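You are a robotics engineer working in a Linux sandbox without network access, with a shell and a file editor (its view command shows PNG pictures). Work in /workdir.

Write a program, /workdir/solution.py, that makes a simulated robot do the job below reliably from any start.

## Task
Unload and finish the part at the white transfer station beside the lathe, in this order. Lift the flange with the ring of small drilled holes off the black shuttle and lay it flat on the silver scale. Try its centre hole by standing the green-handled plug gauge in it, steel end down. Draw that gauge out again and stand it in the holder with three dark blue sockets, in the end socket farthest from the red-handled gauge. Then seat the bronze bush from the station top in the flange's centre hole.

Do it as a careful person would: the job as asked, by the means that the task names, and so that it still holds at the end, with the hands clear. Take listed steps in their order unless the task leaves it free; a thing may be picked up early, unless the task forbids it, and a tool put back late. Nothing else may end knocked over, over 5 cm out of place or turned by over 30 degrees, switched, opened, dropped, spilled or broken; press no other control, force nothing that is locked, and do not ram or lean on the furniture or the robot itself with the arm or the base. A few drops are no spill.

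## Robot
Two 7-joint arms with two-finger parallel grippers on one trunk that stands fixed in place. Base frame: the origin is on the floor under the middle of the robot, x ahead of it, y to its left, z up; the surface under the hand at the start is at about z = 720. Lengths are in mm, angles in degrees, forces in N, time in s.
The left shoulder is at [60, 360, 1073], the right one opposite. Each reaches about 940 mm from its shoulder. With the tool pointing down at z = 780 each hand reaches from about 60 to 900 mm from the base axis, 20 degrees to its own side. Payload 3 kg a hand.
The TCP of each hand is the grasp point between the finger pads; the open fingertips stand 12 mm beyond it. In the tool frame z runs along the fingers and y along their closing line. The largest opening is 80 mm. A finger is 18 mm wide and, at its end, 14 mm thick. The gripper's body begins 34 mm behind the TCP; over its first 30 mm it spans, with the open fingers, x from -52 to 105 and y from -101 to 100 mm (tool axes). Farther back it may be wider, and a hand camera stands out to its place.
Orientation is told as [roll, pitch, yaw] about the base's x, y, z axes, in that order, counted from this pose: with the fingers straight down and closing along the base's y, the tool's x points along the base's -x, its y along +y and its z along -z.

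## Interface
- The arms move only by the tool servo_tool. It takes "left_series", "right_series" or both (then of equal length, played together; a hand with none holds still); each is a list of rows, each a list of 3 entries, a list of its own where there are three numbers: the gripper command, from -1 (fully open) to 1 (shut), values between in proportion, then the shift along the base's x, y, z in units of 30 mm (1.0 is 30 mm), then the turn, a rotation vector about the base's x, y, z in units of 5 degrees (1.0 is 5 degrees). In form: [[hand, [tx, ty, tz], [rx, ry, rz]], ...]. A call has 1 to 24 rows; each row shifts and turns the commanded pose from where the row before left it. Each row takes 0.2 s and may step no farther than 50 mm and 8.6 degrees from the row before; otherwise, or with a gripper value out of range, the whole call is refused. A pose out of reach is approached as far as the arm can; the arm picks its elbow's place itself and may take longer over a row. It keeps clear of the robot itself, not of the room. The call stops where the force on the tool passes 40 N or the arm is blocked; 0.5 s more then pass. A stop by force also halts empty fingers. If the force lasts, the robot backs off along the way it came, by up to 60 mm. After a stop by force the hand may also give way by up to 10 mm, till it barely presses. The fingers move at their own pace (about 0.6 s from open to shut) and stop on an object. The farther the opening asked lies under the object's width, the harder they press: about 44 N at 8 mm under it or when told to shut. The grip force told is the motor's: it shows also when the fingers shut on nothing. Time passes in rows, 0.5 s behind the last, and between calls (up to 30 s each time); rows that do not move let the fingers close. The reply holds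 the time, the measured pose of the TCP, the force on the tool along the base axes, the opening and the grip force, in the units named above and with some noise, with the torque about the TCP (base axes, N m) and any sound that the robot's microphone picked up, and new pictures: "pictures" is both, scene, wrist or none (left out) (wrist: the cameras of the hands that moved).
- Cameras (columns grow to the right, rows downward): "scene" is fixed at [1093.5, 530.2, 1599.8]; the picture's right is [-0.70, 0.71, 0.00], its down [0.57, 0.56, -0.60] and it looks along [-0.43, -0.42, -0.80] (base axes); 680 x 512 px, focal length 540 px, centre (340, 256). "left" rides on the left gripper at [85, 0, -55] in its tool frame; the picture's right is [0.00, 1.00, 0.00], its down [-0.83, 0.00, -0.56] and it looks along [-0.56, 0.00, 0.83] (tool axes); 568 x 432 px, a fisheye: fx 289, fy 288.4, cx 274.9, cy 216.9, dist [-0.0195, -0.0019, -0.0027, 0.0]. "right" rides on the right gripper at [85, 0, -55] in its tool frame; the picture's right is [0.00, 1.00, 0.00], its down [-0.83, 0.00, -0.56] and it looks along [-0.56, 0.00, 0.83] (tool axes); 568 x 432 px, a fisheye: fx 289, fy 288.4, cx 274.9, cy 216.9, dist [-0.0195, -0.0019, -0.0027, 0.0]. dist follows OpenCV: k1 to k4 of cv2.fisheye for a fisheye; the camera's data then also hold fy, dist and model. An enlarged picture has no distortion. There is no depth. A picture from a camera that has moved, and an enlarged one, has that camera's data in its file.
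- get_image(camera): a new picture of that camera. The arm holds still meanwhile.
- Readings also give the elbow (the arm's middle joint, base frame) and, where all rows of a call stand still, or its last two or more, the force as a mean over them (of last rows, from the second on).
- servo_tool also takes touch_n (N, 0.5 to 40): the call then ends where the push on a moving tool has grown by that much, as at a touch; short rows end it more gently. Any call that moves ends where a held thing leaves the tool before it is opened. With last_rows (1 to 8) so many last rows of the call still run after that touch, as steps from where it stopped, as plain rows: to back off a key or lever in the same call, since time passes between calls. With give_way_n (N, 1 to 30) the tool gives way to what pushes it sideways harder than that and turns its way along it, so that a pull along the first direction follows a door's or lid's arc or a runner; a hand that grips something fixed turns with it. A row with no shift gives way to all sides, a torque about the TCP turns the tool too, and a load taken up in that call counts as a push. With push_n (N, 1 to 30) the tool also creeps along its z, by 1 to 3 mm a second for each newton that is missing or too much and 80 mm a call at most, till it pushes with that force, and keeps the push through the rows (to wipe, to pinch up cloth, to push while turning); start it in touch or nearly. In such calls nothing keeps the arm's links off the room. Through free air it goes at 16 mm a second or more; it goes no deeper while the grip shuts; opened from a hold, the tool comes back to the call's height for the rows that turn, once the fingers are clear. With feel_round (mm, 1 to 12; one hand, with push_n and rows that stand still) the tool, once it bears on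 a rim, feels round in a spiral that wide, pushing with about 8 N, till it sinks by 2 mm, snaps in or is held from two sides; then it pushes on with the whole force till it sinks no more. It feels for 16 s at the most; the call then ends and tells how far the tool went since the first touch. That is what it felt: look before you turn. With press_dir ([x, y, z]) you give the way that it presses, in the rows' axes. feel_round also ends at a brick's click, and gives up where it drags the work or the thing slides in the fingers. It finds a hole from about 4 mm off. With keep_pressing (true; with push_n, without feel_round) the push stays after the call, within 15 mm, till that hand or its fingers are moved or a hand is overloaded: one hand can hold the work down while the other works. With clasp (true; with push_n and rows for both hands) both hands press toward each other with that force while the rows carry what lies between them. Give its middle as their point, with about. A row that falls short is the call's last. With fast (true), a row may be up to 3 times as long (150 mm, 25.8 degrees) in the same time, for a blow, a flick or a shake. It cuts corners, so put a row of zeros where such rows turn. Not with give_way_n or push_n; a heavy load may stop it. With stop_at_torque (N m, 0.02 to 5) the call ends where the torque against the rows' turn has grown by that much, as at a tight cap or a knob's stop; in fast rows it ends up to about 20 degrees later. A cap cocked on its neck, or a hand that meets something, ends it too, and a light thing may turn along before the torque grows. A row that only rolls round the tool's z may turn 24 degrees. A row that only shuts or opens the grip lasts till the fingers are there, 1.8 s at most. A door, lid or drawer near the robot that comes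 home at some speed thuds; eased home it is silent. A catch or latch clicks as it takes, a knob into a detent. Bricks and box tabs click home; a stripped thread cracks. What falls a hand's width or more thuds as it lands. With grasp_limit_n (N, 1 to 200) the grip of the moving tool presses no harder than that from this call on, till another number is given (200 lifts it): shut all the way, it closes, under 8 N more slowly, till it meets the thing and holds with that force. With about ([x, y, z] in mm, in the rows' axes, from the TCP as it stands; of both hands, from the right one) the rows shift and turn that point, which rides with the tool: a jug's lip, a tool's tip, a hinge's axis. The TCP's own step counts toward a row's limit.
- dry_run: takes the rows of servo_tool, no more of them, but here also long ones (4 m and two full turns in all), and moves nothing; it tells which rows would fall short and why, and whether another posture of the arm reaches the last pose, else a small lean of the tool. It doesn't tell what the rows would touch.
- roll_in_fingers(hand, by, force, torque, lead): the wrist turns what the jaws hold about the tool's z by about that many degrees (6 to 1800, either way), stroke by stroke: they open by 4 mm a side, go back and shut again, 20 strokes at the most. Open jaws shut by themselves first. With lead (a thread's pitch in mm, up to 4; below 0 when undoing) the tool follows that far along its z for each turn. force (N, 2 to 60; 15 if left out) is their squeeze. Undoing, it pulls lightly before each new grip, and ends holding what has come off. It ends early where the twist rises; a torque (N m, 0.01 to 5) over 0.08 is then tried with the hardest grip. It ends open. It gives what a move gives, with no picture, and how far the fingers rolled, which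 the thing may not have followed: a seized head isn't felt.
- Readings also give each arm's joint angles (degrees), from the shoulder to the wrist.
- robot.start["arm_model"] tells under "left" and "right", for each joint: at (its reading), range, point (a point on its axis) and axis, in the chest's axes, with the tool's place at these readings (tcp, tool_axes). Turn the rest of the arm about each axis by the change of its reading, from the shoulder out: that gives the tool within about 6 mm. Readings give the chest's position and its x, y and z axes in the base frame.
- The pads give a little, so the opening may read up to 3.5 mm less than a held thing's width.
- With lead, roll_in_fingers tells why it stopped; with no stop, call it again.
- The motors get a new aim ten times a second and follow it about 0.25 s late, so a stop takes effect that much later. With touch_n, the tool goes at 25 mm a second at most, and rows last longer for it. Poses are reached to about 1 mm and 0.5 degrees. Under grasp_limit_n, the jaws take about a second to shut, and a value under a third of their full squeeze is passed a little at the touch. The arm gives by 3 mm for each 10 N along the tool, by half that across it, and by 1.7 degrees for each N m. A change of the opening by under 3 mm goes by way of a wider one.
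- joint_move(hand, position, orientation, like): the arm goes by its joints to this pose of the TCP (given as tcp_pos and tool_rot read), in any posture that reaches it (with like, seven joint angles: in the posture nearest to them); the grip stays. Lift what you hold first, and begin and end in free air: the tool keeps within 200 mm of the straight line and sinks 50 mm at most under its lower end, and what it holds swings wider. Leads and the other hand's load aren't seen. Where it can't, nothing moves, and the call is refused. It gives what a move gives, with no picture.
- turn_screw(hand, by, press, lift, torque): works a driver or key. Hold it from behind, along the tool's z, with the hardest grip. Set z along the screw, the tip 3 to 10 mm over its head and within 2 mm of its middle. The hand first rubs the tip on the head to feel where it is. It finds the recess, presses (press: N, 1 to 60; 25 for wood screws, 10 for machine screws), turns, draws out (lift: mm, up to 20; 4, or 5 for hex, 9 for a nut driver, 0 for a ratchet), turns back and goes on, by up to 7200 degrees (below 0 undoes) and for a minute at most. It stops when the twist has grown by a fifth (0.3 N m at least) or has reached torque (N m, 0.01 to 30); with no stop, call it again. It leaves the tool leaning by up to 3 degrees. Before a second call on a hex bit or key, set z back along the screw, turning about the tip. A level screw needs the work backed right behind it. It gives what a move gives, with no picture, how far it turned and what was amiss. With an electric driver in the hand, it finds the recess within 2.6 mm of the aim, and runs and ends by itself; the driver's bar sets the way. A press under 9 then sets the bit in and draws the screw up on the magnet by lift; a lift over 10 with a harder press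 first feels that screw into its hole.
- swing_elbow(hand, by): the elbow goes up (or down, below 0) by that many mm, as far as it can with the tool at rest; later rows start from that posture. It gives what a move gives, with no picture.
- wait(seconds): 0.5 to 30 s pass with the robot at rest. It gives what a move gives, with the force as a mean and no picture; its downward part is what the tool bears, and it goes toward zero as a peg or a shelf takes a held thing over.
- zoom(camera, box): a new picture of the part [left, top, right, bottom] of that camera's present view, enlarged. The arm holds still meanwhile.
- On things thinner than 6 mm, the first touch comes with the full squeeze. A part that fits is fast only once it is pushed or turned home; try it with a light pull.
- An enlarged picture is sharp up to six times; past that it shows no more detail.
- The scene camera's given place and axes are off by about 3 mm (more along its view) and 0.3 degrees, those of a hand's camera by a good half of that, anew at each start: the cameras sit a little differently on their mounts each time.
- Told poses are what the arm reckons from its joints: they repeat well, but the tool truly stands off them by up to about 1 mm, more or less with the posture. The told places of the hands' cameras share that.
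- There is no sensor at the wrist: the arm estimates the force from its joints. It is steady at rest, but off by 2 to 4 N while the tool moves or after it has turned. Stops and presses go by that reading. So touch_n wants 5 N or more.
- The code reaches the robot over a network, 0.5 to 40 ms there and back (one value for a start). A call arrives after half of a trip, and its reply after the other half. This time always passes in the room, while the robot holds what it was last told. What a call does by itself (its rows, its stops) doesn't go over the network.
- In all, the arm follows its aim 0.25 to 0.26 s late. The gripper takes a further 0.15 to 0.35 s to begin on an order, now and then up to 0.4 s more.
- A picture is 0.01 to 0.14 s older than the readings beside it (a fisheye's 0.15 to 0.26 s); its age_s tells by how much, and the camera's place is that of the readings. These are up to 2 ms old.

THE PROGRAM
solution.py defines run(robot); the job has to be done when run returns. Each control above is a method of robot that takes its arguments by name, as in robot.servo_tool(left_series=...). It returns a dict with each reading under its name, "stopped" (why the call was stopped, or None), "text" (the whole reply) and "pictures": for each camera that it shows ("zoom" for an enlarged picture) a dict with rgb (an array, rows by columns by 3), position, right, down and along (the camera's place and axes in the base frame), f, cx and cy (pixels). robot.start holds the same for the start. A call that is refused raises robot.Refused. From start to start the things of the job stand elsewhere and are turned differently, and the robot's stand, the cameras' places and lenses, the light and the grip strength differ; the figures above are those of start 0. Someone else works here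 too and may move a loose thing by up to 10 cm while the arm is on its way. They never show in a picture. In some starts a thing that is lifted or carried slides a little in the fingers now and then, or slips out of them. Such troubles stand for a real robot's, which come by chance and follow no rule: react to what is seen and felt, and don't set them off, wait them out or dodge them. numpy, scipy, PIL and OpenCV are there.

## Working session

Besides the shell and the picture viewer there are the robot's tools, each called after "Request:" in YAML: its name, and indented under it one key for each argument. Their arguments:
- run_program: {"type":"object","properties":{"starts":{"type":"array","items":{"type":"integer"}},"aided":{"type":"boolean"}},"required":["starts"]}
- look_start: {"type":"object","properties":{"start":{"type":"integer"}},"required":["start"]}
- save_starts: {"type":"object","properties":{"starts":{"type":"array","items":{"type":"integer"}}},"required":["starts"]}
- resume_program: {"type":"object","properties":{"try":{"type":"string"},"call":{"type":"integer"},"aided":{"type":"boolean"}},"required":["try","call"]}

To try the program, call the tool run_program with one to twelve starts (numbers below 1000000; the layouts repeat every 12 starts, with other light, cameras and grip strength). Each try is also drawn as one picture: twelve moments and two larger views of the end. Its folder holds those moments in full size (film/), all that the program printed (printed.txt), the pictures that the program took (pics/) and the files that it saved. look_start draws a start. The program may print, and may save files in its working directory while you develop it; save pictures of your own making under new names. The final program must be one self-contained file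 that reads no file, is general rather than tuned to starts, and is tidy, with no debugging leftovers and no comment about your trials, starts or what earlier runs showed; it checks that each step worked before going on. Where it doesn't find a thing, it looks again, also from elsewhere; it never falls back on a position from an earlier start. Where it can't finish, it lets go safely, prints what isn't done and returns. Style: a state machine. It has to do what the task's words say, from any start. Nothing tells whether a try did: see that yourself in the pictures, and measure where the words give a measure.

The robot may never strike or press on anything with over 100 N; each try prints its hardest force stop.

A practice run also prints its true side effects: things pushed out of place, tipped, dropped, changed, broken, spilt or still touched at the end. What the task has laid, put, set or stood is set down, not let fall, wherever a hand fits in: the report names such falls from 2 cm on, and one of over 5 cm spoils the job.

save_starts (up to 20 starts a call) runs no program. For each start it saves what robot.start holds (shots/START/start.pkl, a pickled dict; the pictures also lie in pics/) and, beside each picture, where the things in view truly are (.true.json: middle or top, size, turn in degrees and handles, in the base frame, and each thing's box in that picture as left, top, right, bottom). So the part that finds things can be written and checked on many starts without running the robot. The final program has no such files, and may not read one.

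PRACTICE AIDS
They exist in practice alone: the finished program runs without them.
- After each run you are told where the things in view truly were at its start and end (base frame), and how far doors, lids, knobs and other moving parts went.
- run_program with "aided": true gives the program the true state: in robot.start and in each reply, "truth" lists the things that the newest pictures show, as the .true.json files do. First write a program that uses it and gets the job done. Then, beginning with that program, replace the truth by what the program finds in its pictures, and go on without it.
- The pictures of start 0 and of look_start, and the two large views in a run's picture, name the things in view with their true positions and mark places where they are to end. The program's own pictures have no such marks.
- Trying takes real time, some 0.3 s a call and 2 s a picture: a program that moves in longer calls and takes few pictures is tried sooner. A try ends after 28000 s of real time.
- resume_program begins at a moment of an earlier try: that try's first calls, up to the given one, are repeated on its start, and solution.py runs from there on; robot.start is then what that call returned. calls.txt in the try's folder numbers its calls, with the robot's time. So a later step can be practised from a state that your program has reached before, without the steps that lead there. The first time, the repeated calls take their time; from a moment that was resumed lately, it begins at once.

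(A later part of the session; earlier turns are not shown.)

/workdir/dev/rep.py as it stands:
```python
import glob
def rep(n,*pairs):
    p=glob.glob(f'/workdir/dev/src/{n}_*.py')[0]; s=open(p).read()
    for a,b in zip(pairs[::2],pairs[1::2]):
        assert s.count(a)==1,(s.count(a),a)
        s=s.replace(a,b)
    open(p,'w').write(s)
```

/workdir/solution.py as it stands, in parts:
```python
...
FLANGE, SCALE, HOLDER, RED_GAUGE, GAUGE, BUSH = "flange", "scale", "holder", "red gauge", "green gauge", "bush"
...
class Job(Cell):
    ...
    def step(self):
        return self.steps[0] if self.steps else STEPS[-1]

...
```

```bash
cd /workdir/dev; cat > build.sh <<'E'
#!/bin/bash
# build.sh [final]
cd /workdir/dev
if [ "$1" = final ]; then cat src/*.py > ../solution.py; else cat src/*.py debug.py "$@" > ../solution.py; fi
python3 -m py_compile ../solution.py; d=hist/$(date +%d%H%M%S); mkdir -p $d; cp src/*.py debug.py $d; wc -l ../solution.py
E
python3 - <<'E'
from rep import rep
rep(80,"""        solids = self.bench.solids(thing, self.step.support if spot is None else None)
""","""        beneath = () if spot is not None else (HOLDER,) if self.step.support == HOLDER else (FLANGE, SCALE)
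        solids = self.bench.solids(thing, *beneath)
""")
E
(python3 sim.py 0 1 2 3 4 5 > /tmp/a.txt 2>&1 &  python3 sim.py 6 7 8 9 10 11 > /tmp/b.txt 2>&1; wait); cat /tmp/a.txt /tmp/b.txt
```

```text
layout 0
   flange left hold [-52.   0.] pick [770. 345. 802.  -0. -15. -45.] put [ 825.  165.  758.    0.    0. -105.] slack [20.  9.] cost 108 put 83  off 30 0.2s
   green gauge left hold [ 0. 28.] pick [605. -26. 812.   0.  28.  82.] put [ 875.  152.  830.    0.   28. -160.] slack [24. 26.] cost 16 put 6   0.1s
        route left [605, -26, 975, 0, 0, 52] [605, -26, 975, 0, 28, 82] [605, -26, 856, 0, 28, 82] room 21 (0.0s)
        route left [605, -26, 862, 0, 28, 82] [605, -26, 920, 0, 28, 82] [605, -26, 920, 0, 28, -160] [875, 152, 920, 0, 28, -160] [875, 152, 880, 0, 28, -160] room 22 (0.1s)
   green gauge left hold [ 0. 20.] pick [ 875.  152.  830.    0.   20. -190.] put [ 515.  -51.  820.    0.   20. -165.] slack [27. 16.] cost 14 put 13   0.1s
        route left [875, 152, 880, 0, 20, -190] [875, 152, 920, 0, 20, -190] [515, -51, 920, 0, 20, -165] [515, -51, 870, 0, 20, -165] room 19 (0.0s)
   bush right hold [ 0. 10.] pick [ 744. -181.  751.   -0.   10.    4.] put [714.  64. 751.   0.  10. 160.] slack [48. 35.] cost 57 put 30 SPOT  2.6s
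        route right [744, -181, 975, 0, 0, 4] [744, -181, 975, 0, 10, 4] [744, -181, 796, 0, 10, 4] room 19 (0.0s)
        route right [744, -181, 801, 0, 10, 4] [773, -239, 905, -1, 6, 85] [713, -34, 993, 2, -10, 26] [679, 84, 846, 2, 12, 118] [699, 89, 822, 4, 11, 153] [714, 64, 801, 0, 10, 160] room 16 (0.8s)
        route right [714, 64, 801, 0, 10, 160] [699, 118, 817, -1, 18, 137] [507, -247, 1005, -2, -1, 16] [430, -450, 1083, 0, 0, 0] room 16 (1.0s)
   bush left hold [ 0. 20.] pick [714.  64. 751.   0.  20.  60.] put [ 875.  152.  770.    0.   20. -190.] slack [42. 18.] cost 22 put 13   0.2s
        route left [714, 64, 801, 0, 20, 60] [627, 159, 901, 4, 10, 9] [875, 152, 820, 0, 20, -190] room 19 (0.2s)
   rows 559
layout 1
   flange left hold [-52.   0.] pick [788. 150. 802.   0. -15. -90.] put [ 716.  -81.  758.    0.    0. -126.] slack [39.  9.] cost 112 put 87  off 32 0.3s
   flange right hold [-52.   0.] pick [ 757. -163.  758.    0.    0.    0.] put [ 787. -182.  758.    0.    0.    4.] slack [35. 39.] cost 29 put 1  off 0 0.5s
   green gauge right hold [ 0. 20.] pick [324. 179. 812.   0.  20.   2.] put [ 783. -131.  830.    0.   20.  -60.] slack [41. 28.] cost 3 put 2   0.2s
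        route right [787, -182, 808, 0, 0, 4] [787, -182, 975, 0, 0, 4] [324, 179, 975, 0, 0, 2] room 32 (0.0s)
        route right [324, 179, 862, 0, 20, 2] [324, 179, 920, 0, 20, 2] [783, -131, 920, 0, 20, -60] [783, -131, 880, 0, 20, -60] room 22 (0.0s)
   green gauge right hold [ 0. 20.] pick [ 783. -131.  830.    0.   20.  -70.] put [360.  95. 820.   0.  20. -60.] slack [40. 15.] cost 12 put 12   0.1s
        route right [783, -131, 880, 0, 20, -70] [783, -131, 920, 0, 20, -70] [360, 95, 920, 0, 20, -60] [360, 95, 870, 0, 20, -60] room 19 (0.0s)
   bush right hold [ 0. 20.] pick [437.  -7. 751.  -0.  20.  51.] put [ 783. -131.  770.    0.   20.  100.] slack [37. 27.] cost 30 put 2   0.2s
        route right [437, -7, 975, 0, 0, 51] [437, -7, 995, 0, 20, 51] [437, -7, 796, 0, 20, 51] room 9 (0.0s)
        route right [437, -7, 801, 0, 20, 51] [437, -7, 880, 0, 20, 51] [783, -131, 880, 0, 20, 100] [783, -131, 820, 0, 20, 100] room 9 (0.0s)
   rows 391
layout 2
   flange left hold [-52.   0.] pick [788.  50. 802.   0. -15. -90.] put [ 706. -100.  758.    0.    0. -125.] slack [30.  6.] cost 225 put 194  off 81 0.2s
   flange right hold [-52.   0.] pick [ 748. -181.  758.    0.    0.   -0.] put [ 801. -245.  758.    0.    0.    5.] slack [32. 39.] cost 29 put 1  off 0 0.2s
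   green gauge right hold [ 0. 20.] pick [381.  72. 812.   0.  20.   6.] put [ 797. -194.  830.    0.   20.  -60.] slack [39. 25.] cost 3 put 3   0.2s
   green gauge right hold [ 0. 20.] pick [ 797. -194.  830.    0.   20.  -70.] put [360. -25. 820.   0.  20. -50.] slack [37. 18.] cost 13 put 12   0.1s
        route right [797, -194, 880, 0, 20, -70] [797, -194, 920, 0, 20, -70] [360, -25, 920, 0, 20, -50] [360, -25, 870, 0, 20, -50] room 22 (0.0s)
   bush right hold [ 0. 35.] pick [ 435. -110.  751.    0.   35.   33.] put [ 797. -194.  770.    0.   35.  110.] slack [51. 41.] cost 41 put 2   0.1s
        route right [435, -110, 975, 0, 0, 33] [474, -82, 857, -3, 31, 33] [435, -110, 796, 0, 35, 33] room 9 (0.1s)
        route right [435, -110, 801, 0, 35, 33] [786, -84, 814, -6, 30, 106] [797, -194, 820, 0, 35, 110] room 9 (0.2s)
   rows 407
layout 3
   flange left hold [-52.   0.] pick [734. 310. 802.  -0. -15. -45.] put [ 815.  121.  758.    0.    0. -112.] slack [15.  7.] cost 79 put 54  off 13 0.2s
   green gauge left hold [ 0. 20.] pick [ 356.   23.  812.    0.   20. -110.] put [ 862.  101.  830.    0.   20. -190.] slack [28. 25.] cost 3 put 3   0.1s
        route left [356, 23, 862, 0, 20, -110] [356, 23, 900, 0, 20, -110] [862, 101, 900, 0, 20, -190] [862, 101, 880, 0, 20, -190] room 21 (0.0s)
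   green gauge left hold [ 0. 20.] pick [ 862.  101.  830.    0.   20. -200.] put [ 480.  -86.  820.    0.   20. -165.] slack [25. 18.] cost 14 put 13   0.1s
        route left [862, 101, 880, 0, 20, -200] [862, 101, 920, 0, 20, -200] [480, -86, 920, 0, 20, -165] [480, -86, 870, 0, 20, -165] room 19 (0.0s)
   bush right hold [  0. -12.] pick [ 733. -176.  751.    0.  -12.  117.] put [657.   7. 751.  -0. -12. -10.] slack [36. 17.] cost 67 put 29 SPOT  2.6s
        route right [733, -176, 801, 0, -12, 117] [733, -176, 981, 0, -12, 117] [657, 7, 981, 0, -12, -10] [657, 7, 801, 0, -12, -10] room 21 (0.1s)
        route right [657, 7, 801, 0, -12, -10] [657, 7, 1083, 0, -12, -10] [430, -450, 1083, 0, 0, 0] room 21 (0.0s)
   bush left hold [ 0. 28.] pick [657.   7. 751.  -0.  28.  80.] put [ 862.  101.  770.    0.   28. -170.] slack [28. 20.] cost 24 put 10   0.2s
        route left [657, 7, 975, 0, 0, 65] [657, 7, 975, 0, 28, 80] [657, 7, 796, 0, 28, 80] room 29 (0.0s)
        route left [657, 7, 801, 0, 28, 80] [630, 106, 885, 3, 20, -5] [862, 101, 820, 0, 28, -170] room 19 (0.2s)
   rows 519
layout 4
   flange right hold [-52.   0.] pick [ 842. -300.  802.    0.   15.   90.] put [ 679. -558.  758.    0.    0.   82.] slack [14. 24.] cost 27 put 2  off 0 0.3s
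   green gauge right hold [ 0. 20.] pick [ 335. -220.  812.   -0.   20.   41.] put [ 628. -551.  830.    0.   20.   40.] slack [26. 44.] cost 3 put 1   0.1s
        route right [679, -558, 808, 0, 0, 82] [679, -558, 975, 0, 0, 82] [335, -220, 975, 0, 0, 41] room 28 (0.0s)
        route right [335, -220, 862, 0, 20, 41] [335, -220, 880, 0, 20, 41] [628, -551, 880, 0, 20, 40] room 22 (0.0s)
   green gauge right hold [ 0. 20.] pick [ 628. -551.  830.    0.   20.   40.] put [ 310. -364.  820.   -0.   20.   40.] slack [44. 22.] cost 12 put 12   0.1s
   bush right hold [ 0. 20.] pick [ 444. -407.  751.    0.   20.  -76.] put [ 628. -551.  770.    0.   20.  -70.] slack [16. 41.] cost 16 put 1   0.1s
        route right [444, -407, 801, 0, 20, -76] [444, -407, 920, 0, 20, -76] [628, -551, 920, 0, 20, -70] [628, -551, 820, 0, 20, -70] room 21 (0.1s)
   rows 292
layout 5
   flange right hold [52.  0.] pick [ 738. -300.  802.    0.   15.   90.] put [ 739. -555.  758.    0.    0.   99.] slack [37. 32.] cost 36 put 11  off 0 0.2s
        route right [738, -300, 852, 0, 15, 90] [721, -527, 818, 1, 1, 101] [739, -555, 808, 0, 0, 99] room 15 (0.1s)
   green gauge right hold [ 0. 20.] pick [ 375. -416.  812.    0.   20.    7.] put [ 790. -547.  830.    0.   20.  120.] slack [27. 25.] cost 6 put 4   0.1s
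        route right [739, -555, 808, 0, 0, 99] [739, -555, 975, 0, 0, 99] [375, -416, 975, 0, 0, 7] room 32 (0.0s)
   green gauge right hold [ 0. 20.] pick [ 790. -547.  830.    0.   20.  120.] put [ 310. -375.  820.    0.   20.   60.] slack [25. 19.] cost 15 put 13   0.1s
   bush right hold [ 0. 20.] pick [ 303. -649.  751.    0.   20.  -42.] put [ 790. -547.  770.    0.   20. -130.] slack [23. 31.] cost 10 put 3   0.1s
        route right [310, -375, 870, 0, 20, 60] [338, -497, 940, -1, 2, -18] [303, -649, 975, 0, 0, -42] room 19 (0.1s)
        route right [303, -649, 975, 0, 0, -42] [303, -649, 975, 0, 20, -42] [303, -649, 796, 0, 20, -42] room 19 (0.0s)
        route right [303, -649, 801, 0, 20, -42] [303, -649, 960, 0, 20, -42] [790, -547, 960, 0, 20, -130] [790, -547, 820, 0, 20, -130] room 19 (0.1s)
   rows 344
layout 6
   flange left hold [-52.   0.] pick [734. 310. 802.  -0. -15. -45.] put [ 832.  180.  758.    0.    0. -104.] slack [15.  6.] cost 54 put 29  off 0 0.3s
   green gauge left hold [ 0. 20.] pick [ 407.   36.  812.    0.   20. -106.] put [ 882.  168.  830.    0.   20. -190.] slack [30. 24.] cost 3 put 3   0.1s
   green gauge left hold [ 0. 20.] pick [ 882.  168.  830.    0.   20. -190.] put [ 457.  -18.  820.    0.   20. -155.] slack [24. 17.] cost 14 put 13   0.1s
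        route left [882, 168, 880, 0, 20, -190] [882, 168, 940, 0, 20, -190] [457, -18, 940, 0, 20, -155] [457, -18, 870, 0, 20, -155] room 20 (0.0s)
   bush left hold [  0. -12.] pick [658. -46. 751.  -0. -12. -57.] put [717.  32. 751.   0. -12. -60.] slack [16. 20.] cost 80 put 27 SPOT  2.0s
        route left [658, -46, 975, 0, 0, -57] [646, -29, 827, 2, -11, -61] [658, -46, 796, 0, -12, -57] room 11 (0.1s)
        route left [658, -46, 801, 0, -12, -57] [666, -8, 817, 1, -11, -55] [717, 32, 801, 0, -12, -60] room 10 (0.1s)
   bush left hold [ 0. 20.] pick [717.  32. 751.   0.  20.  50.] put [ 882.  168.  770.    0.   20. -190.] slack [41. 15.] cost 22 put 16   0.2s
        route left [717, 32, 801, 0, -12, -60] [717, 32, 921, 0, -12, -60] [717, 32, 921, 0, 20, 50] [717, 32, 796, 0, 20, 50] room 22 (0.1s)
        route left [717, 32, 801, 0, 20, 50] [653, 141, 890, 4, 13, -14] [882, 168, 820, 0, 20, -190] room 18 (0.2s)
   rows 381
layout 7
   flange left hold [-52.   0.] pick [734. 310. 802.  -0. -15. -45.] put [ 828.  175.  758.    0.    0. -101.] slack [15.  9.] cost 150 put 125  off 52 0.3s
   green gauge left hold [ 0. 20.] pick [324.  58. 812.   0.  20. -96.] put [ 878.  165.  830.    0.   20. -180.] slack [28. 26.] cost 3 put 3   0.1s
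   green gauge left hold [ 0. 20.] pick [ 878.  165.  830.    0.   20. -190.] put [ 468.  -29.  820.    0.   20. -155.] slack [27. 18.] cost 13 put 13   0.1s
        route left [878, 165, 880, 0, 20, -190] [878, 165, 920, 0, 20, -190] [468, -29, 920, 0, 20, -155] [468, -29, 870, 0, 20, -155] room 19 (0.0s)
   bush left hold [ 0. 28.] pick [ 395.   19.  751.    0.   28. -156.] put [ 878.  165.  770.    0.   28. -160.] slack [18. 21.] cost 20 put 4   0.2s
        route left [395, 19, 975, 0, 0, -156] [395, 19, 975, 0, 28, -156] [395, 19, 796, 0, 28, -156] room 19 (0.0s)
        route left [395, 19, 801, 0, 28, -156] [395, 19, 900, 0, 28, -156] [878, 165, 900, 0, 28, -156] [878, 165, 820, 0, 28, -160] room 19 (0.1s)
   rows 357
layout 8
   flange left hold [-52.   0.] pick [788. 150. 802.   0. -15. -90.] put [ 713.  -81.  758.    0.    0. -124.] slack [39. 11.] cost 44 put 19  off 0 0.3s
   green gauge left hold [ 0. 20.] pick [357. 176. 812.  -0.  20. -56.] put [ 756. -110.  830.    0.   20. -200.] slack [28. 27.] cost 6 put 4   0.2s
   green gauge left hold [ 0. 20.] pick [ 756. -110.  830.    0.   20. -200.] put [ 360.  106.  820.   -0.   20. -140.] slack [27. 15.] cost 14 put 13   0.2s
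        route left [756, -110, 880, 0, 20, -200] [756, -110, 920, 0, 20, -200] [360, 106, 920, 0, 20, -140] [360, 106, 870, 0, 20, -140] room 20 (0.0s)
   bush left hold [ 0. 28.] pick [ 390. -195.  751.    0.   28. -140.] put [ 756. -110.  770.    0.   28. -180.] slack [41. 21.] cost 13 put 4   0.2s
        route left [360, 106, 870, 0, 20, -140] [360, 106, 975, 0, 20, -140] [390, -195, 975, 0, 0, -140] room 20 (0.0s)
        route left [390, -195, 975, 0, 0, -140] [390, -195, 975, 0, 28, -140] [390, -195, 796, 0, 28, -140] room 25 (0.0s)
        route left [390, -195, 801, 0, 28, -140] [390, -195, 960, 0, 28, -140] [756, -110, 960, 0, 28, -180] [756, -110, 820, 0, 28, -180] room 20 (0.1s)
   rows 335
layout 9
   flange left hold [-52.   0.] pick [734. 310. 802.  -0. -15. -45.] put [769.  69. 758.   0.   0. -52.] slack [15. 32.] cost 26 put 1  off 0 0.3s
   green gauge left hold [ 0. 20.] pick [356. 100. 812.   0.  20. -53.] put [ 810.  101.  830.    0.   20. -130.] slack [32. 32.] cost 3 put 3   0.1s
        route left [356, 100, 862, 0, 20, -53] [356, 100, 900, 0, 20, -53] [810, 101, 880, 0, 20, -130] room 22 (0.0s)
   green gauge left hold [ 0. 20.] pick [ 810.  101.  830.    0.   20. -130.] put [ 468.  -29.  820.    0.   20. -135.] slack [32. 27.] cost 12 put 12   0.1s
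        route left [810, 101, 880, 0, 20, -130] [810, 101, 920, 0, 20, -130] [468, -29, 920, 0, 20, -135] [468, -29, 870, 0, 20, -135] room 22 (0.0s)
   bush left hold [ 0. 28.] pick [603. -47. 751.   0.  28.  90.] put [810. 101. 770.  -0.  28. 100.] slack [17. 34.] cost 22 put 1   0.2s
        route left [603, -47, 975, 0, 0, 60] [603, -47, 975, 0, 28, 90] [603, -47, 796, 0, 28, 90] room 19 (0.0s)
        route left [603, -47, 801, 0, 28, 90] [603, -47, 900, 0, 28, 90] [810, 101, 900, 0, 28, 100] [810, 101, 820, 0, 28, 100] room 19 (0.1s)
   rows 306
layout 10
   flange left hold [-52.   0.] pick [788. 150. 802.   0. -15. -90.] put [665. -41. 758.   0.   0. -91.] slack [39. 35.] cost 25 put 0  off 0 0.3s
   green gauge left hold [ 0. 20.] pick [350. 192. 812.   0.  20. -51.] put [ 716.  -42.  830.    0.   20. -120.] slack [27. 30.] cost 4 put 3   0.2s
   green gauge left hold [ 0. 20.] pick [ 716.  -42.  830.    0.   20. -120.] put [ 328.   50.  820.    0.   20. -120.] slack [30. 24.] cost 11 put 11   0.2s
   bush right hold [ 0. 10.] pick [ 599. -205.  751.   -0.   10.    4.] put [716. -42. 770.   0.  10.   0.] slack [27. 39.] cost 5 put 1   0.2s
        route right [599, -205, 801, 0, 10, 4] [599, -205, 880, 0, 10, 4] [716, -42, 880, 0, 10, 0] [716, -42, 820, 0, 10, 0] room 19 (0.0s)
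   rows 286
layout 11
   flange left hold [-52.   0.] pick [788. 150. 802.   0. -15. -90.] put [ 726.  -62.  758.    0.    0. -126.] slack [39. 11.] cost 121 put 96  off 38 0.3s
   flange right hold [-52.   0.] pick [ 767. -144.  758.    0.    0.    0.] put [ 802. -167.  758.    0.    0.    4.] slack [37. 33.] cost 29 put 1  off 0 0.5s
   green gauge right hold [ 0. 20.] pick [357. 186. 812.   0.  20.   1.] put [ 798. -116.  830.    0.   20.  -80.] slack [44. 34.] cost 3 put 3   0.1s
   green gauge right hold [ 0. 20.] pick [ 798. -116.  830.    0.   20.  -80.] put [360. 111. 820.   0.  20. -60.] slack [34. 15.] cost 12 put 12   0.1s
        route right [798, -116, 880, 0, 20, -80] [798, -116, 920, 0, 20, -80] [360, 111, 920, 0, 20, -60] [360, 111, 870, 0, 20, -60] room 19 (0.0s)
   bush right hold [  0. -42.] pick [ 437. -166.  746.    0.  -42.   71.] put [ 430. -185.  746.    0.  -42.   70.] slack [26. 27.] cost 72 put 26 SPOT  1.8s
        route right [360, 111, 870, 0, 20, -60] [360, 111, 975, 0, 20, -60] [437, -166, 975, 0, 0, 71] room 19 (0.0s)
        route right [437, -166, 975, 0, 0, 71] [437, -166, 995, 0, -42, 71] [437, -166, 791, 0, -42, 71] room 19 (0.0s)
   bush right hold [ 0. 35.] pick [ 430. -185.  751.    0.   35.  -70.] put [ 798. -116.  770.    0.   35.  -90.] slack [28. 39.] cost 27 put 1   0.2s
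        route right [430, -185, 796, 0, -42, 70] [552, -347, 953, 7, -16, 87] [401, -198, 803, 1, 29, -74] [430, -185, 796, 0, 35, -70] room 17 (0.4s)
        route right [430, -185, 801, 0, 35, -70] [430, -185, 960, 0, 35, -70] [798, -116, 960, 0, 35, -90] [798, -116, 820, 0, 35, -90] room 17 (0.1s)
   rows 485
```

```bash
cd /workdir/dev; bash build.sh
```

```text
1609 ../solution.py
```

Request:
run_program:
  starts: [9]
  aided: true

```text
start 9: the program ran to its end; ended at 233 s after 167 calls; force stops 0; side effects: none; picture: runs/008_start9/film.png
truly, at the start (base frame, mm): drilled flange middle [771.0, 346.0, 798.0], turned -45.0 degrees; parts scale middle [810.0, 101.0, 729.0], turned 108.0 degrees; green plug gauge middle [356.0, 100.0, 777.0], turned 7.0 degrees; drilled flange bore top [774.0, 343.0, 783.0], turned 11.0 degrees; left gauge socket top [468.0, -29.0, 728.0], turned -45.0 degrees; bronze bush middle [603.0, -47.0, 734.0], turned -150.0 degrees; red plug gauge middle [550.0, -112.0, 785.0], turned -45.0 degrees; shuttle middle [771.0, 347.0, 757.0], slid to 0.0 (shut 0.0, open 340.0); gauge holder middle [509.0, -70.0, 736.0], turned -45.0 degrees; socket middle [296.0, 115.0, 734.0], turned -45.0 degrees
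truly, at the end (base frame, mm): drilled flange middle [809.0, 99.0, 754.0], turned -41.0 degrees; parts scale middle [810.0, 101.0, 729.0], turned 108.0 degrees; green plug gauge middle [468.0, -30.0, 785.0], turned -76.0 degrees; drilled flange bore top [809.0, 99.0, 738.0], turned 14.0 degrees; left gauge socket top [468.0, -29.0, 728.0], turned -45.0 degrees; bronze bush middle [809.0, 99.0, 753.0], turned -126.0 degrees
truly, parts that move: shuttle slides from 0 (shut) to 340 (open) mm: 0 at the start, 0 to 0 on the way, 0 at the end; parts scale tare button slides from 0 (shut) to 2 (open) mm: -0 at the start, -0 to -0 on the way, -0 at the end; station air cock turns from 0 (shut) to 90 (open) degrees: 90 at the start, 90 to 90 on the way, 90 at the end; shuttle valve turns from -40 (shut) to 40 (open) degrees: -40 at the start, -40 to -40 on the way, -40 at the end
1, -61] room 17 (0.1s)
    hold #141 [  1.1   0.6  31.   -0.  -12.    0. ] bush [688.1  15.8 808.7] tilt 1.1 err [ 0.1 -1.2 -0.3] true tilt 1 [0.84, 0.85]
    route left [812, 96, 818, -2, -11, -61] room 23 (0.0s)
== #142 t=198 cpu=24 align [bush -> flange] left at [812.1  96.  817.5  -1.9 -11.3 -60.7] w 35.2
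    hold #144 [  1.1   0.4  31.   -0.  -12.    0. ] bush [810.6  96.7 800.5] tilt 2.0 err [ 0.6 -1.3  0.5] true tilt 2 [np.float64(0.61), np.float64(0.64)]
    inspect #145 flange [811.8  97.6 754.3] tilt 1.5 err [ 0.8 -1.4  0.3] true tilt 0 [0.66, 0.66]
    hold #148 [  1.9   0.7  31.    0.  -12.    0. ] bush [811.   98.2 783.1] tilt 0.2 err [ 0.  -0.8  0.1] true tilt 0 [np.float64(0.59), np.float64(0.58)]
    inspect #149 flange [811.3  98.4 754.7] tilt 0.3 err [ 0.3 -0.6  0.7] true tilt 0 [0.75, 0.75]
== #151 t=202 cpu=25 lower [bush -> flange] left at [813.   97.  800.7  -0.2 -11.8 -61.1] w 35.2
      #152 left {'touch_n': 10.0} [813.2, 97.2, 795.3] [0.1, -11.9, -61.1] F [0.7, -0.9, -0.6] w 35.2 stopped in row 6 (left hand): the force on the tool changed by as much as was asked; the commanded p 
      #153 left {'push_n': 10, 'press_dir': [0, 0, -1], 'feel_round': 5} [810.5, 96.5, 778.0] [0.0, -11.8, -61.0] F [1.1, -1.1, -1.9] w 35.2 stopped in row 6 (left hand): it sank and bears again, or is held from two sides; the commanded pose ['the left tool went since the first touch: [-3.0, -0.6, -17.4]']
      #154 left {'touch_n': 10.0} [810.5, 96.5, 778.0] [0.0, -11.7, -61.0] F [-0.1, -0.2, 0.5] w 35.2 stopped in row 4 (left hand): the force on the tool changed by as much as was asked; the commanded p 
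== #154 t=210 cpu=25 release [bush -> flange] left at [810.5  96.5 778.    0.  -11.7 -61. ] w 35.2
== #155 t=211 cpu=25 press_home [bush -> flange] left at [810.5  96.5 778.    0.  -11.7 -61. ] w 56.0
      #159 left {'touch_n': 14} [810.8, 99.8, 780.7] [0.0, -11.7, -61.0] F [-0.2, 0.9, 1.3] w 12.2 stopped in row 12 (left hand): the force on the tool changed by as much as was asked; the commanded  
== #161 t=222 cpu=25 verify [bush -> flange] left at [809.8 100.3 825.3   0.  -11.7 -61. ] w 79.7
    inspect #164 bush [809.2  97.7 753.7] tilt 0.0 err [ 0.2 -1.3  0.7] true tilt 0 [0.98, 1.0]
Done: seat the bush in the flange.
== #164 t=224 cpu=25 finish [bush -> flange] left at [809.8 100.3 825.3   0.  -11.7 -61. ] w 79.7
    route left [776, 159, 975, 0, 0, -61] room 38 (0.0s)
    route left [430, 450, 1083, 0, 0, 0] room 46 (0.0s)
The job is done.
cpu 26
```

```bash
cd /workdir; cut -c1-220 runs/008_start9/printed.txt | head -150
```

```text
== #0 t=0 cpu=1 survey [flange -> scale] left at [ 531.1  317.  1038.8    0.     0.     0. ] w 80.0
    route right [430, -450, 1083, 0, 0, 0] room 52 (0.0s)
    route left [659, 92, 975, 0, 0, -45] room 43 (0.0s)
    review #3: scale [809.5  99.7 729. ] tilt 0.0 err [-0.5 -1.3  0. ] true tilt 0 g1.3
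    review #3: red gauge [ 552.5 -112.5  785.5] tilt 0.0 err [ 2.5 -0.5  0.5] true tilt 0 g1.4
    review #3: holder [510.7 -71.4 736.5] tilt 0.0 err [ 1.7 -1.4  0.5] true tilt 0 g1.3
    review #3: bush [604.1 -49.1 734. ] tilt 0.0 err [ 1.1 -2.1  0. ] true tilt 0 g1.3
    review #0: flange [770.9 344.6 800.3] tilt 14.4 err [-0.1 -1.4  2.3] true tilt 15 g2.1
    review #0: green gauge [358.1  93.2 777.5] tilt 0.0 err [ 2.1 -6.8  0.5] true tilt 0 g2.4
== #3 t=9 cpu=3 locate [flange -> scale] left at [659.5  91.9 974.8  -0.    0.3 -44.6] w 80.0
    plan left hold [  0.  -51.5  20.    0.    0.    0. ] pose [734.  308.6 804.1   0.2 -14.4 -44.7] spot None cost 21.0 (0.3s)
    route left [774, 342, 975, 0, 0, -45] room 46 (0.0s)
    plan left hold [  0.  -51.5  20.    0.    0.    0. ] pose [728.5 316.8 803.6   0.  -18.2 -55.1] spot None cost 22.2 (0.3s)
== #5 t=16 cpu=4 approach [flange -> scale] left at [774.  341.7 974.6  -0.    0.3 -44.6] w 80.0
    route left [728, 317, 849, 0, -18, -55] room 21 (0.0s)
    inspect #8 flange [770.8 345.7 799. ] tilt 14.8 err [-0.2 -0.3  1. ] true tilt 15 [0.71, 0.71]
== #8 t=19 cpu=6 grip [flange -> scale] left at [728.9 317.  848.2  -0.  -18.2 -55. ] w 80.0
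      #12 left {'touch_n': 10.0} [727.8, 316.6, 800.6] [2.7, -14.4, -55.2] F [1.0, 0.0, -0.4] w 80.0  
== #17 t=34 cpu=6 carry [flange -> scale] left at [728.2 315.9 849.4   2.3 -14.5 -54.5] w 76.2
    route left [769, 67, 808, 0, 0, -51] room 19 (0.0s)
    hold #20 [  1.8 -50.1  20.    0.    0.    0. ] flange [785.5 238.5 828.2] tilt 8.3 err [-1.5  0.5  1.2] true tilt 9 [0.69, 0.75]
    route left [771, 67, 808, 0, 0, -51] room 25 (0.0s)
== #21 t=41 cpu=7 align [flange -> scale] left at [770.8  67.2 807.5   0.1   0.  -50.9] w 76.2
    hold #22 [  0.8 -50.6  21.2  -0.    0.4  -0. ] flange [809.6  99.7 802.4] tilt 0.4 err [-0.4 -0.3  0.4] true tilt 0 [0.54, 0.78]
== #28 t=47 cpu=7 lower [flange -> scale] left at [770.9  66.7 764.2   0.2   0.4 -51. ] w 76.2
      #29 left {'touch_n': 10.0} [771.0, 66.6, 759.1] [0.2, 0.4, -51.0] F [-0.3, -0.7, -4.2] w 76.2 stopped in row 6 (left hand): the force on the tool changed by as much as was asked; the commanded p 
== #29 t=49 cpu=7 release [flange -> scale] left at [771.   66.6 759.1   0.2   0.4 -51. ] w 76.2
== #31 t=53 cpu=7 verify [flange -> scale] left at [770.7  66.6 804.3   0.2   0.4 -51. ] w 80.0
    route left [765, 154, 975, 0, 0, -51] room 28 (0.0s)
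    review #34: red gauge [ 558.2 -102.   785.5] tilt 0.0 err [ 8.2 10.   0.5] true tilt 0 g1.6
    inspect #35 flange [812.1  98.1 754.1] tilt 1.9 err [ 1.1 -0.9  0.1] true tilt 0 [0.74, 0.77]
Done: lay the flange on the scale.
== #35 t=58 cpu=9 locate [green gauge -> flange] left at [765.4 154.4 974.9   0.1  -0.2 -50.9] w 80.0
    plan left hold [ 0.  0. 92.  0. 20.  0.] pose [358.1  93.2 812.   -0.   20.  -51.8] spot None cost 3.4 (0.2s)
    route left [358, 93, 975, 0, 0, -52] room 34 (0.0s)
    review #38: red gauge [ 552.7 -114.8  785.5] tilt 0.0 err [ 2.7 -2.8  0.5] true tilt 0 g1.6
    review #38: green gauge [356.6  98.8 777.5] tilt 0.0 err [ 0.6 -1.2  0.5] true tilt 0 g1.1
    plan left hold [ 0.  0. 92.  0. 20.  0.] pose [356.6  98.8 812.    0.   20.  -60. ] spot None cost 3.5 (0.2s)
== #38 t=66 cpu=10 approach [green gauge -> flange] left at [358.2  93.5 974.4  -0.1  -0.3 -51.8] w 80.0
    route left [357, 99, 857, 0, 20, -60] room 34 (0.0s)
    inspect #41 green gauge [357.1  98.9 777.5] tilt 0.0 err [ 1.1 -1.1  0.5] true tilt 0 [0.95, 0.94]
== #41 t=69 cpu=11 grip [green gauge -> flange] left at [356.6  99.5 856.9   0.   19.8 -59.8] w 49.9
      #48 left {'touch_n': 10.0} [356.5, 99.0, 812.8] [-0.3, 20.1, -60.0] F [-0.4, 1.3, 1.1] w 49.9  
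== #55 t=88 cpu=11 carry [green gauge -> flange] left at [357.6  98.2 861.5  -0.3  20.1 -60. ] w 15.4
    route left [357, 99, 900, 0, 20, -60] [810, 100, 880, 2, 20, -120] room 22 (0.0s)
    hold #59 [-0.8 -0.1 92.   0.  20.  -0. ] green gauge [664.8  98.  850.8] tilt 1.2 err [-0.2 -2.  -0.2] true tilt 1 [0.91, 0.9]
    route left [811, 101, 880, 2, 20, -120] room 22 (0.0s)
== #60 t=98 cpu=12 align [green gauge -> flange] left at [ 811.    99.9  879.6    1.7   19.5 -120.4] w 15.4
    hold #62 [-0.2 -0.1 92.   0.  20.  -0. ] green gauge [811.7  98.9 845.1] tilt 1.7 err [-1.3 -2.1  0.1] true tilt 2 [0.89, 0.87]
    inspect #63 flange [810.7  96.4 751.9] tilt 0.8 err [-0.3 -2.6 -2.1] true tilt 0 [0.85, 0.82]
    hold #70 [ 0.2 -0.3 92.   0.  20.  -0. ] green gauge [810.4  96.8 824.4] tilt 0.4 err [-0.6 -2.2  0.4] true tilt 0 [0.87, 0.86]
    inspect #71 flange [810.8  96.5 752.1] tilt 2.0 err [-0.2 -2.5 -1.9] true tilt 0 [0.78, 0.79]
== #76 t=110 cpu=15 lower [green gauge -> flange] left at [ 810.4   96.6  859.4    0.1   19.9 -120.4] w 15.4
      #77 left {'touch_n': 10.0} [809.9, 96.7, 830.3] [0.2, 20.0, -120.4] F [0.0, 0.9, 1.6] w 15.4 stopped in row 16 (left hand): the force on the tool changed by as much as was asked; the commanded  
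== #77 t=113 cpu=15 release [green gauge -> flange] left at [ 809.9   96.7  830.3    0.2   20.  -120.4] w 15.4
== #79 t=117 cpu=15 verify [green gauge -> flange] left at [ 810.2   96.7  875.1    0.2   20.  -120.4] w 49.6
    inspect #82 green gauge [810.3  97.1 793.6] tilt 0.0 err [-0.7 -1.9 -1.4] true tilt 0 [0.89, 0.89]
Done: stand the green gauge in the flange's centre hole.
== #82 t=119 cpu=15 locate [green gauge -> holder] left at [ 810.2   96.7  875.1    0.2   20.  -120.4] w 49.6
    plan left hold [ 0.  0. 92.  0. 20.  0.] pose [ 810.3   97.1  828.1    0.    20.  -131. ] spot None cost 11.5 (0.1s)
== #82 t=119 cpu=16 approach [green gauge -> holder] left at [ 810.2   96.7  875.1    0.2   20.  -120.4] w 49.6
    route left [810, 97, 873, 0, 20, -131] room 21 (0.0s)
    inspect #85 green gauge [810.5  97.5 796.3] tilt 0.1 err [-0.5 -1.5  1.3] true tilt 0 [0.84, 0.99]
== #85 t=121 cpu=16 grip [green gauge -> holder] left at [ 810.3   97.2  873.2    0.    20.1 -130.9] w 49.6
      #91 left {'touch_n': 10.0} [810.5, 97.3, 831.5] [0.0, 20.1, -130.9] F [0.5, 0.6, 0.3] w 49.6  
== #98 t=139 cpu=16 carry [green gauge -> holder] left at [ 811.    97.7  880.1    0.    20.  -131.4] w 16.6
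    route left [811, 98, 921, 0, 20, -131] [469, -31, 921, 0, 20, -134] [469, -31, 870, 0, 20, -134] room 23 (0.1s)
    hold #102 [ 0.4 -0.3 92.6 -0.1 20.6 -0. ] green gauge [609.5  21.6 885.7] tilt 0.8 err [-0.5 -1.4  0.7] true tilt 0 [0.73, 0.87]
    route left [469, -31, 871, 0, 21, -134] room 23 (0.0s)
== #103 t=147 cpu=17 align [green gauge -> holder] left at [ 468.9  -30.6  870.4    0.    20.5 -134.5] w 16.6
    hold #105 [-0.1 -0.6 92.6 -0.1 20.6 -0. ] green gauge [469.3 -31.1 835.3] tilt 0.1 err [-0.7 -2.1  1.3] true tilt 0 [0.83, 0.82]
    inspect #106 holder [507.6 -71.9 736.5] tilt 0.0 err [-1.4 -1.9  0.5] true tilt 0 [0.87, 0.85]
    hold #109 [ 0.8 -0.1 92.6 -0.1 20.6 -0. ] green gauge [467.  -30.  815.3] tilt 0.1 err [-0.  -1.   1.3] true tilt 0 [0.78, 0.82]
    inspect #110 holder [507.4 -71.7 736.5] tilt 0.0 err [-1.6 -1.7  0.5] true tilt 0 [0.85, 0.85]
== #112 t=152 cpu=20 lower [green gauge -> holder] left at [ 465.8  -31.2  850.5   -0.    20.5 -135. ] w 16.6
      #113 left {'touch_n': 10.0} [466.0, -31.2, 821.9] [0.0, 20.5, -135.4] F [-1.2, -1.3, -0.4] w 15.4 stopped in row 15 (left hand): the force on the tool changed by as much as was asked; the commanded  
== #113 t=156 cpu=20 release [green gauge -> holder] left at [ 466.   -31.2  821.9   -0.    20.5 -135.4] w 15.4
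== #115 t=160 cpu=20 verify [green gauge -> holder] left at [ 466.1  -31.3  866.2   -0.    20.5 -135.4] w 49.6
    inspect #118 green gauge [466.8 -31.2 785.5] tilt 0.0 err [-1.2 -1.2  0.5] true tilt 0 [0.91, 0.98]
Done: stand the green gauge in the holder.
== #118 t=162 cpu=21 locate [bush -> flange] left at [ 466.1  -31.3  866.2   -0.    20.5 -135.4] w 49.6
    plan left hold [  0.   0.  31.   0. -12.   0.] pose [601.7 -48.6 751.   -0.  -12.  -84.7] spot None cost 24.3 (0.2s)
    route left [602, -49, 975, 0, 0, -85] room 22 (0.0s)
    plan left hold [  0.   0.  31.   0. -12.   0.] pose [601.7 -48.6 751.   -0.  -12.  -84.7] spot None cost 23.3 (0.4s)
== #120 t=167 cpu=22 approach [bush -> flange] left at [601.4 -48.6 974.8  -0.1   0.  -84.4] w 49.6
    route left [602, -49, 975, 0, -12, -85] [602, -49, 796, 0, -12, -85] room 19 (0.0s)
    inspect #123 bush [603.4 -50.  734. ] tilt 0.0 err [ 0.4 -3.   0. ] true tilt 0 [0.99, 1.0]
== #123 t=173 cpu=23 grip [bush -> flange] left at [601.2 -48.4 795.4  -0.  -11.7 -84.5] w 55.4
      #130 left {'touch_n': 10.0} [603.4, -50.0, 751.2] [-0.3, -12.1, -84.6] F [0.2, 0.2, 0.5] w 55.4  
== #137 t=191 cpu=23 carry [bush -> flange] left at [603.1 -49.3 800.8  -0.1 -11.8 -84.6] w 35.2
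    route left [725, 40, 836, 0, -11, -62] [811, 97, 818, -2, -11, -61] room 17 (0.1s)
    hold #141 [  1.1   0.6  31.   -0.  -12.    0. ] bush [688.1  15.8 808.7] tilt 1.1 err [ 0.1 -1.2 -0.3] true tilt 1 [0.84, 0.85]
    route left [812, 96, 818, -2, -11, -61] room 23 (0.0s)
== #142 t=198 cpu=24 align [bush -> flange] left at [812.1  96.  817.5  -1.9 -11.3 -60.7] w 35.2
    hold #144 [  1.1   0.4  31.   -0.  -12.    0. ] bush [810.6  96.7 800.5] tilt 2.0 err [ 0.6 -1.3  0.5] true tilt 2 [np.float64(0.61), np.float64(0.64)]
    inspect #145 flange [811.8  97.6 754.3] tilt 1.5 err [ 0.8 -1.4  0.3] true tilt 0 [0.66, 0.66]
    hold #148 [  1.9   0.7  31.    0.  -12.    0. ] bush [811.   98.2 783.1] tilt 0.2 err [ 0.  -0.8  0.1] true tilt 0 [np.float64(0.59), np.float64(0.58)]
    inspect #149 flange [811.3  98.4 754.7] tilt 0.3 err [ 0.3 -0.6  0.7] true tilt 0 [0.75, 0.75]
== #151 t=202 cpu=25 lower [bush -> flange] left at [813.   97.  800.7  -0.2 -11.8 -61.1] w 35.2
      #152 left {'touch_n': 10.0} [813.2, 97.2, 795.3] [0.1, -11.9, -61.1] F [0.7, -0.9, -0.6] w 35.2 stopped in row 6 (left hand): the force on the tool changed by as much as was asked; the commanded p 
      #153 left {'push_n': 10, 'press_dir': [0, 0, -1], 'feel_round': 5} [810.5, 96.5, 778.0] [0.0, -11.8, -61.0] F [1.1, -1.1, -1.9] w 35.2 stopped in row 6 (left hand): it sank and bears again, or is held from two side
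      #154 left {'touch_n': 10.0} [810.5, 96.5, 778.0] [0.0, -11.7, -61.0] F [-0.1, -0.2, 0.5] w 35.2 stopped in row 4 (left hand): the force on the tool changed by as much as was asked; the commanded p 
== #154 t=210 cpu=25 release [bush -> flange] left at [810.5  96.5 778.    0.  -11.7 -61. ] w 35.2
== #155 t=211 cpu=25 press_home [bush -> flange] left at [810.5  96.5 778.    0.  -11.7 -61. ] w 56.0
      #159 left {'touch_n': 14} [810.8, 99.8, 780.7] [0.0, -11.7, -61.0] F [-0.2, 0.9, 1.3] w 12.2 stopped in row 12 (left hand): the force on the tool changed by as much as was asked; the commanded  
== #161 t=222 cpu=25 verify [bush -> flange] left at [809.8 100.3 825.3   0.  -11.7 -61. ] w 79.7
    inspect #164 bush [809.2  97.7 753.7] tilt 0.0 err [ 0.2 -1.3  0.7] true tilt 0 [0.98, 1.0]
Done: seat the bush in the flange.
== #164 t=224 cpu=25 finish [bush -> flange] left at [809.8 100.3 825.3   0.  -11.7 -61. ] w 79.7
    route left [776, 159, 975, 0, 0, -61] room 38 (0.0s)
    route left [430, 450, 1083, 0, 0, 0] room 46 (0.0s)
The job is done.
cpu 26
```

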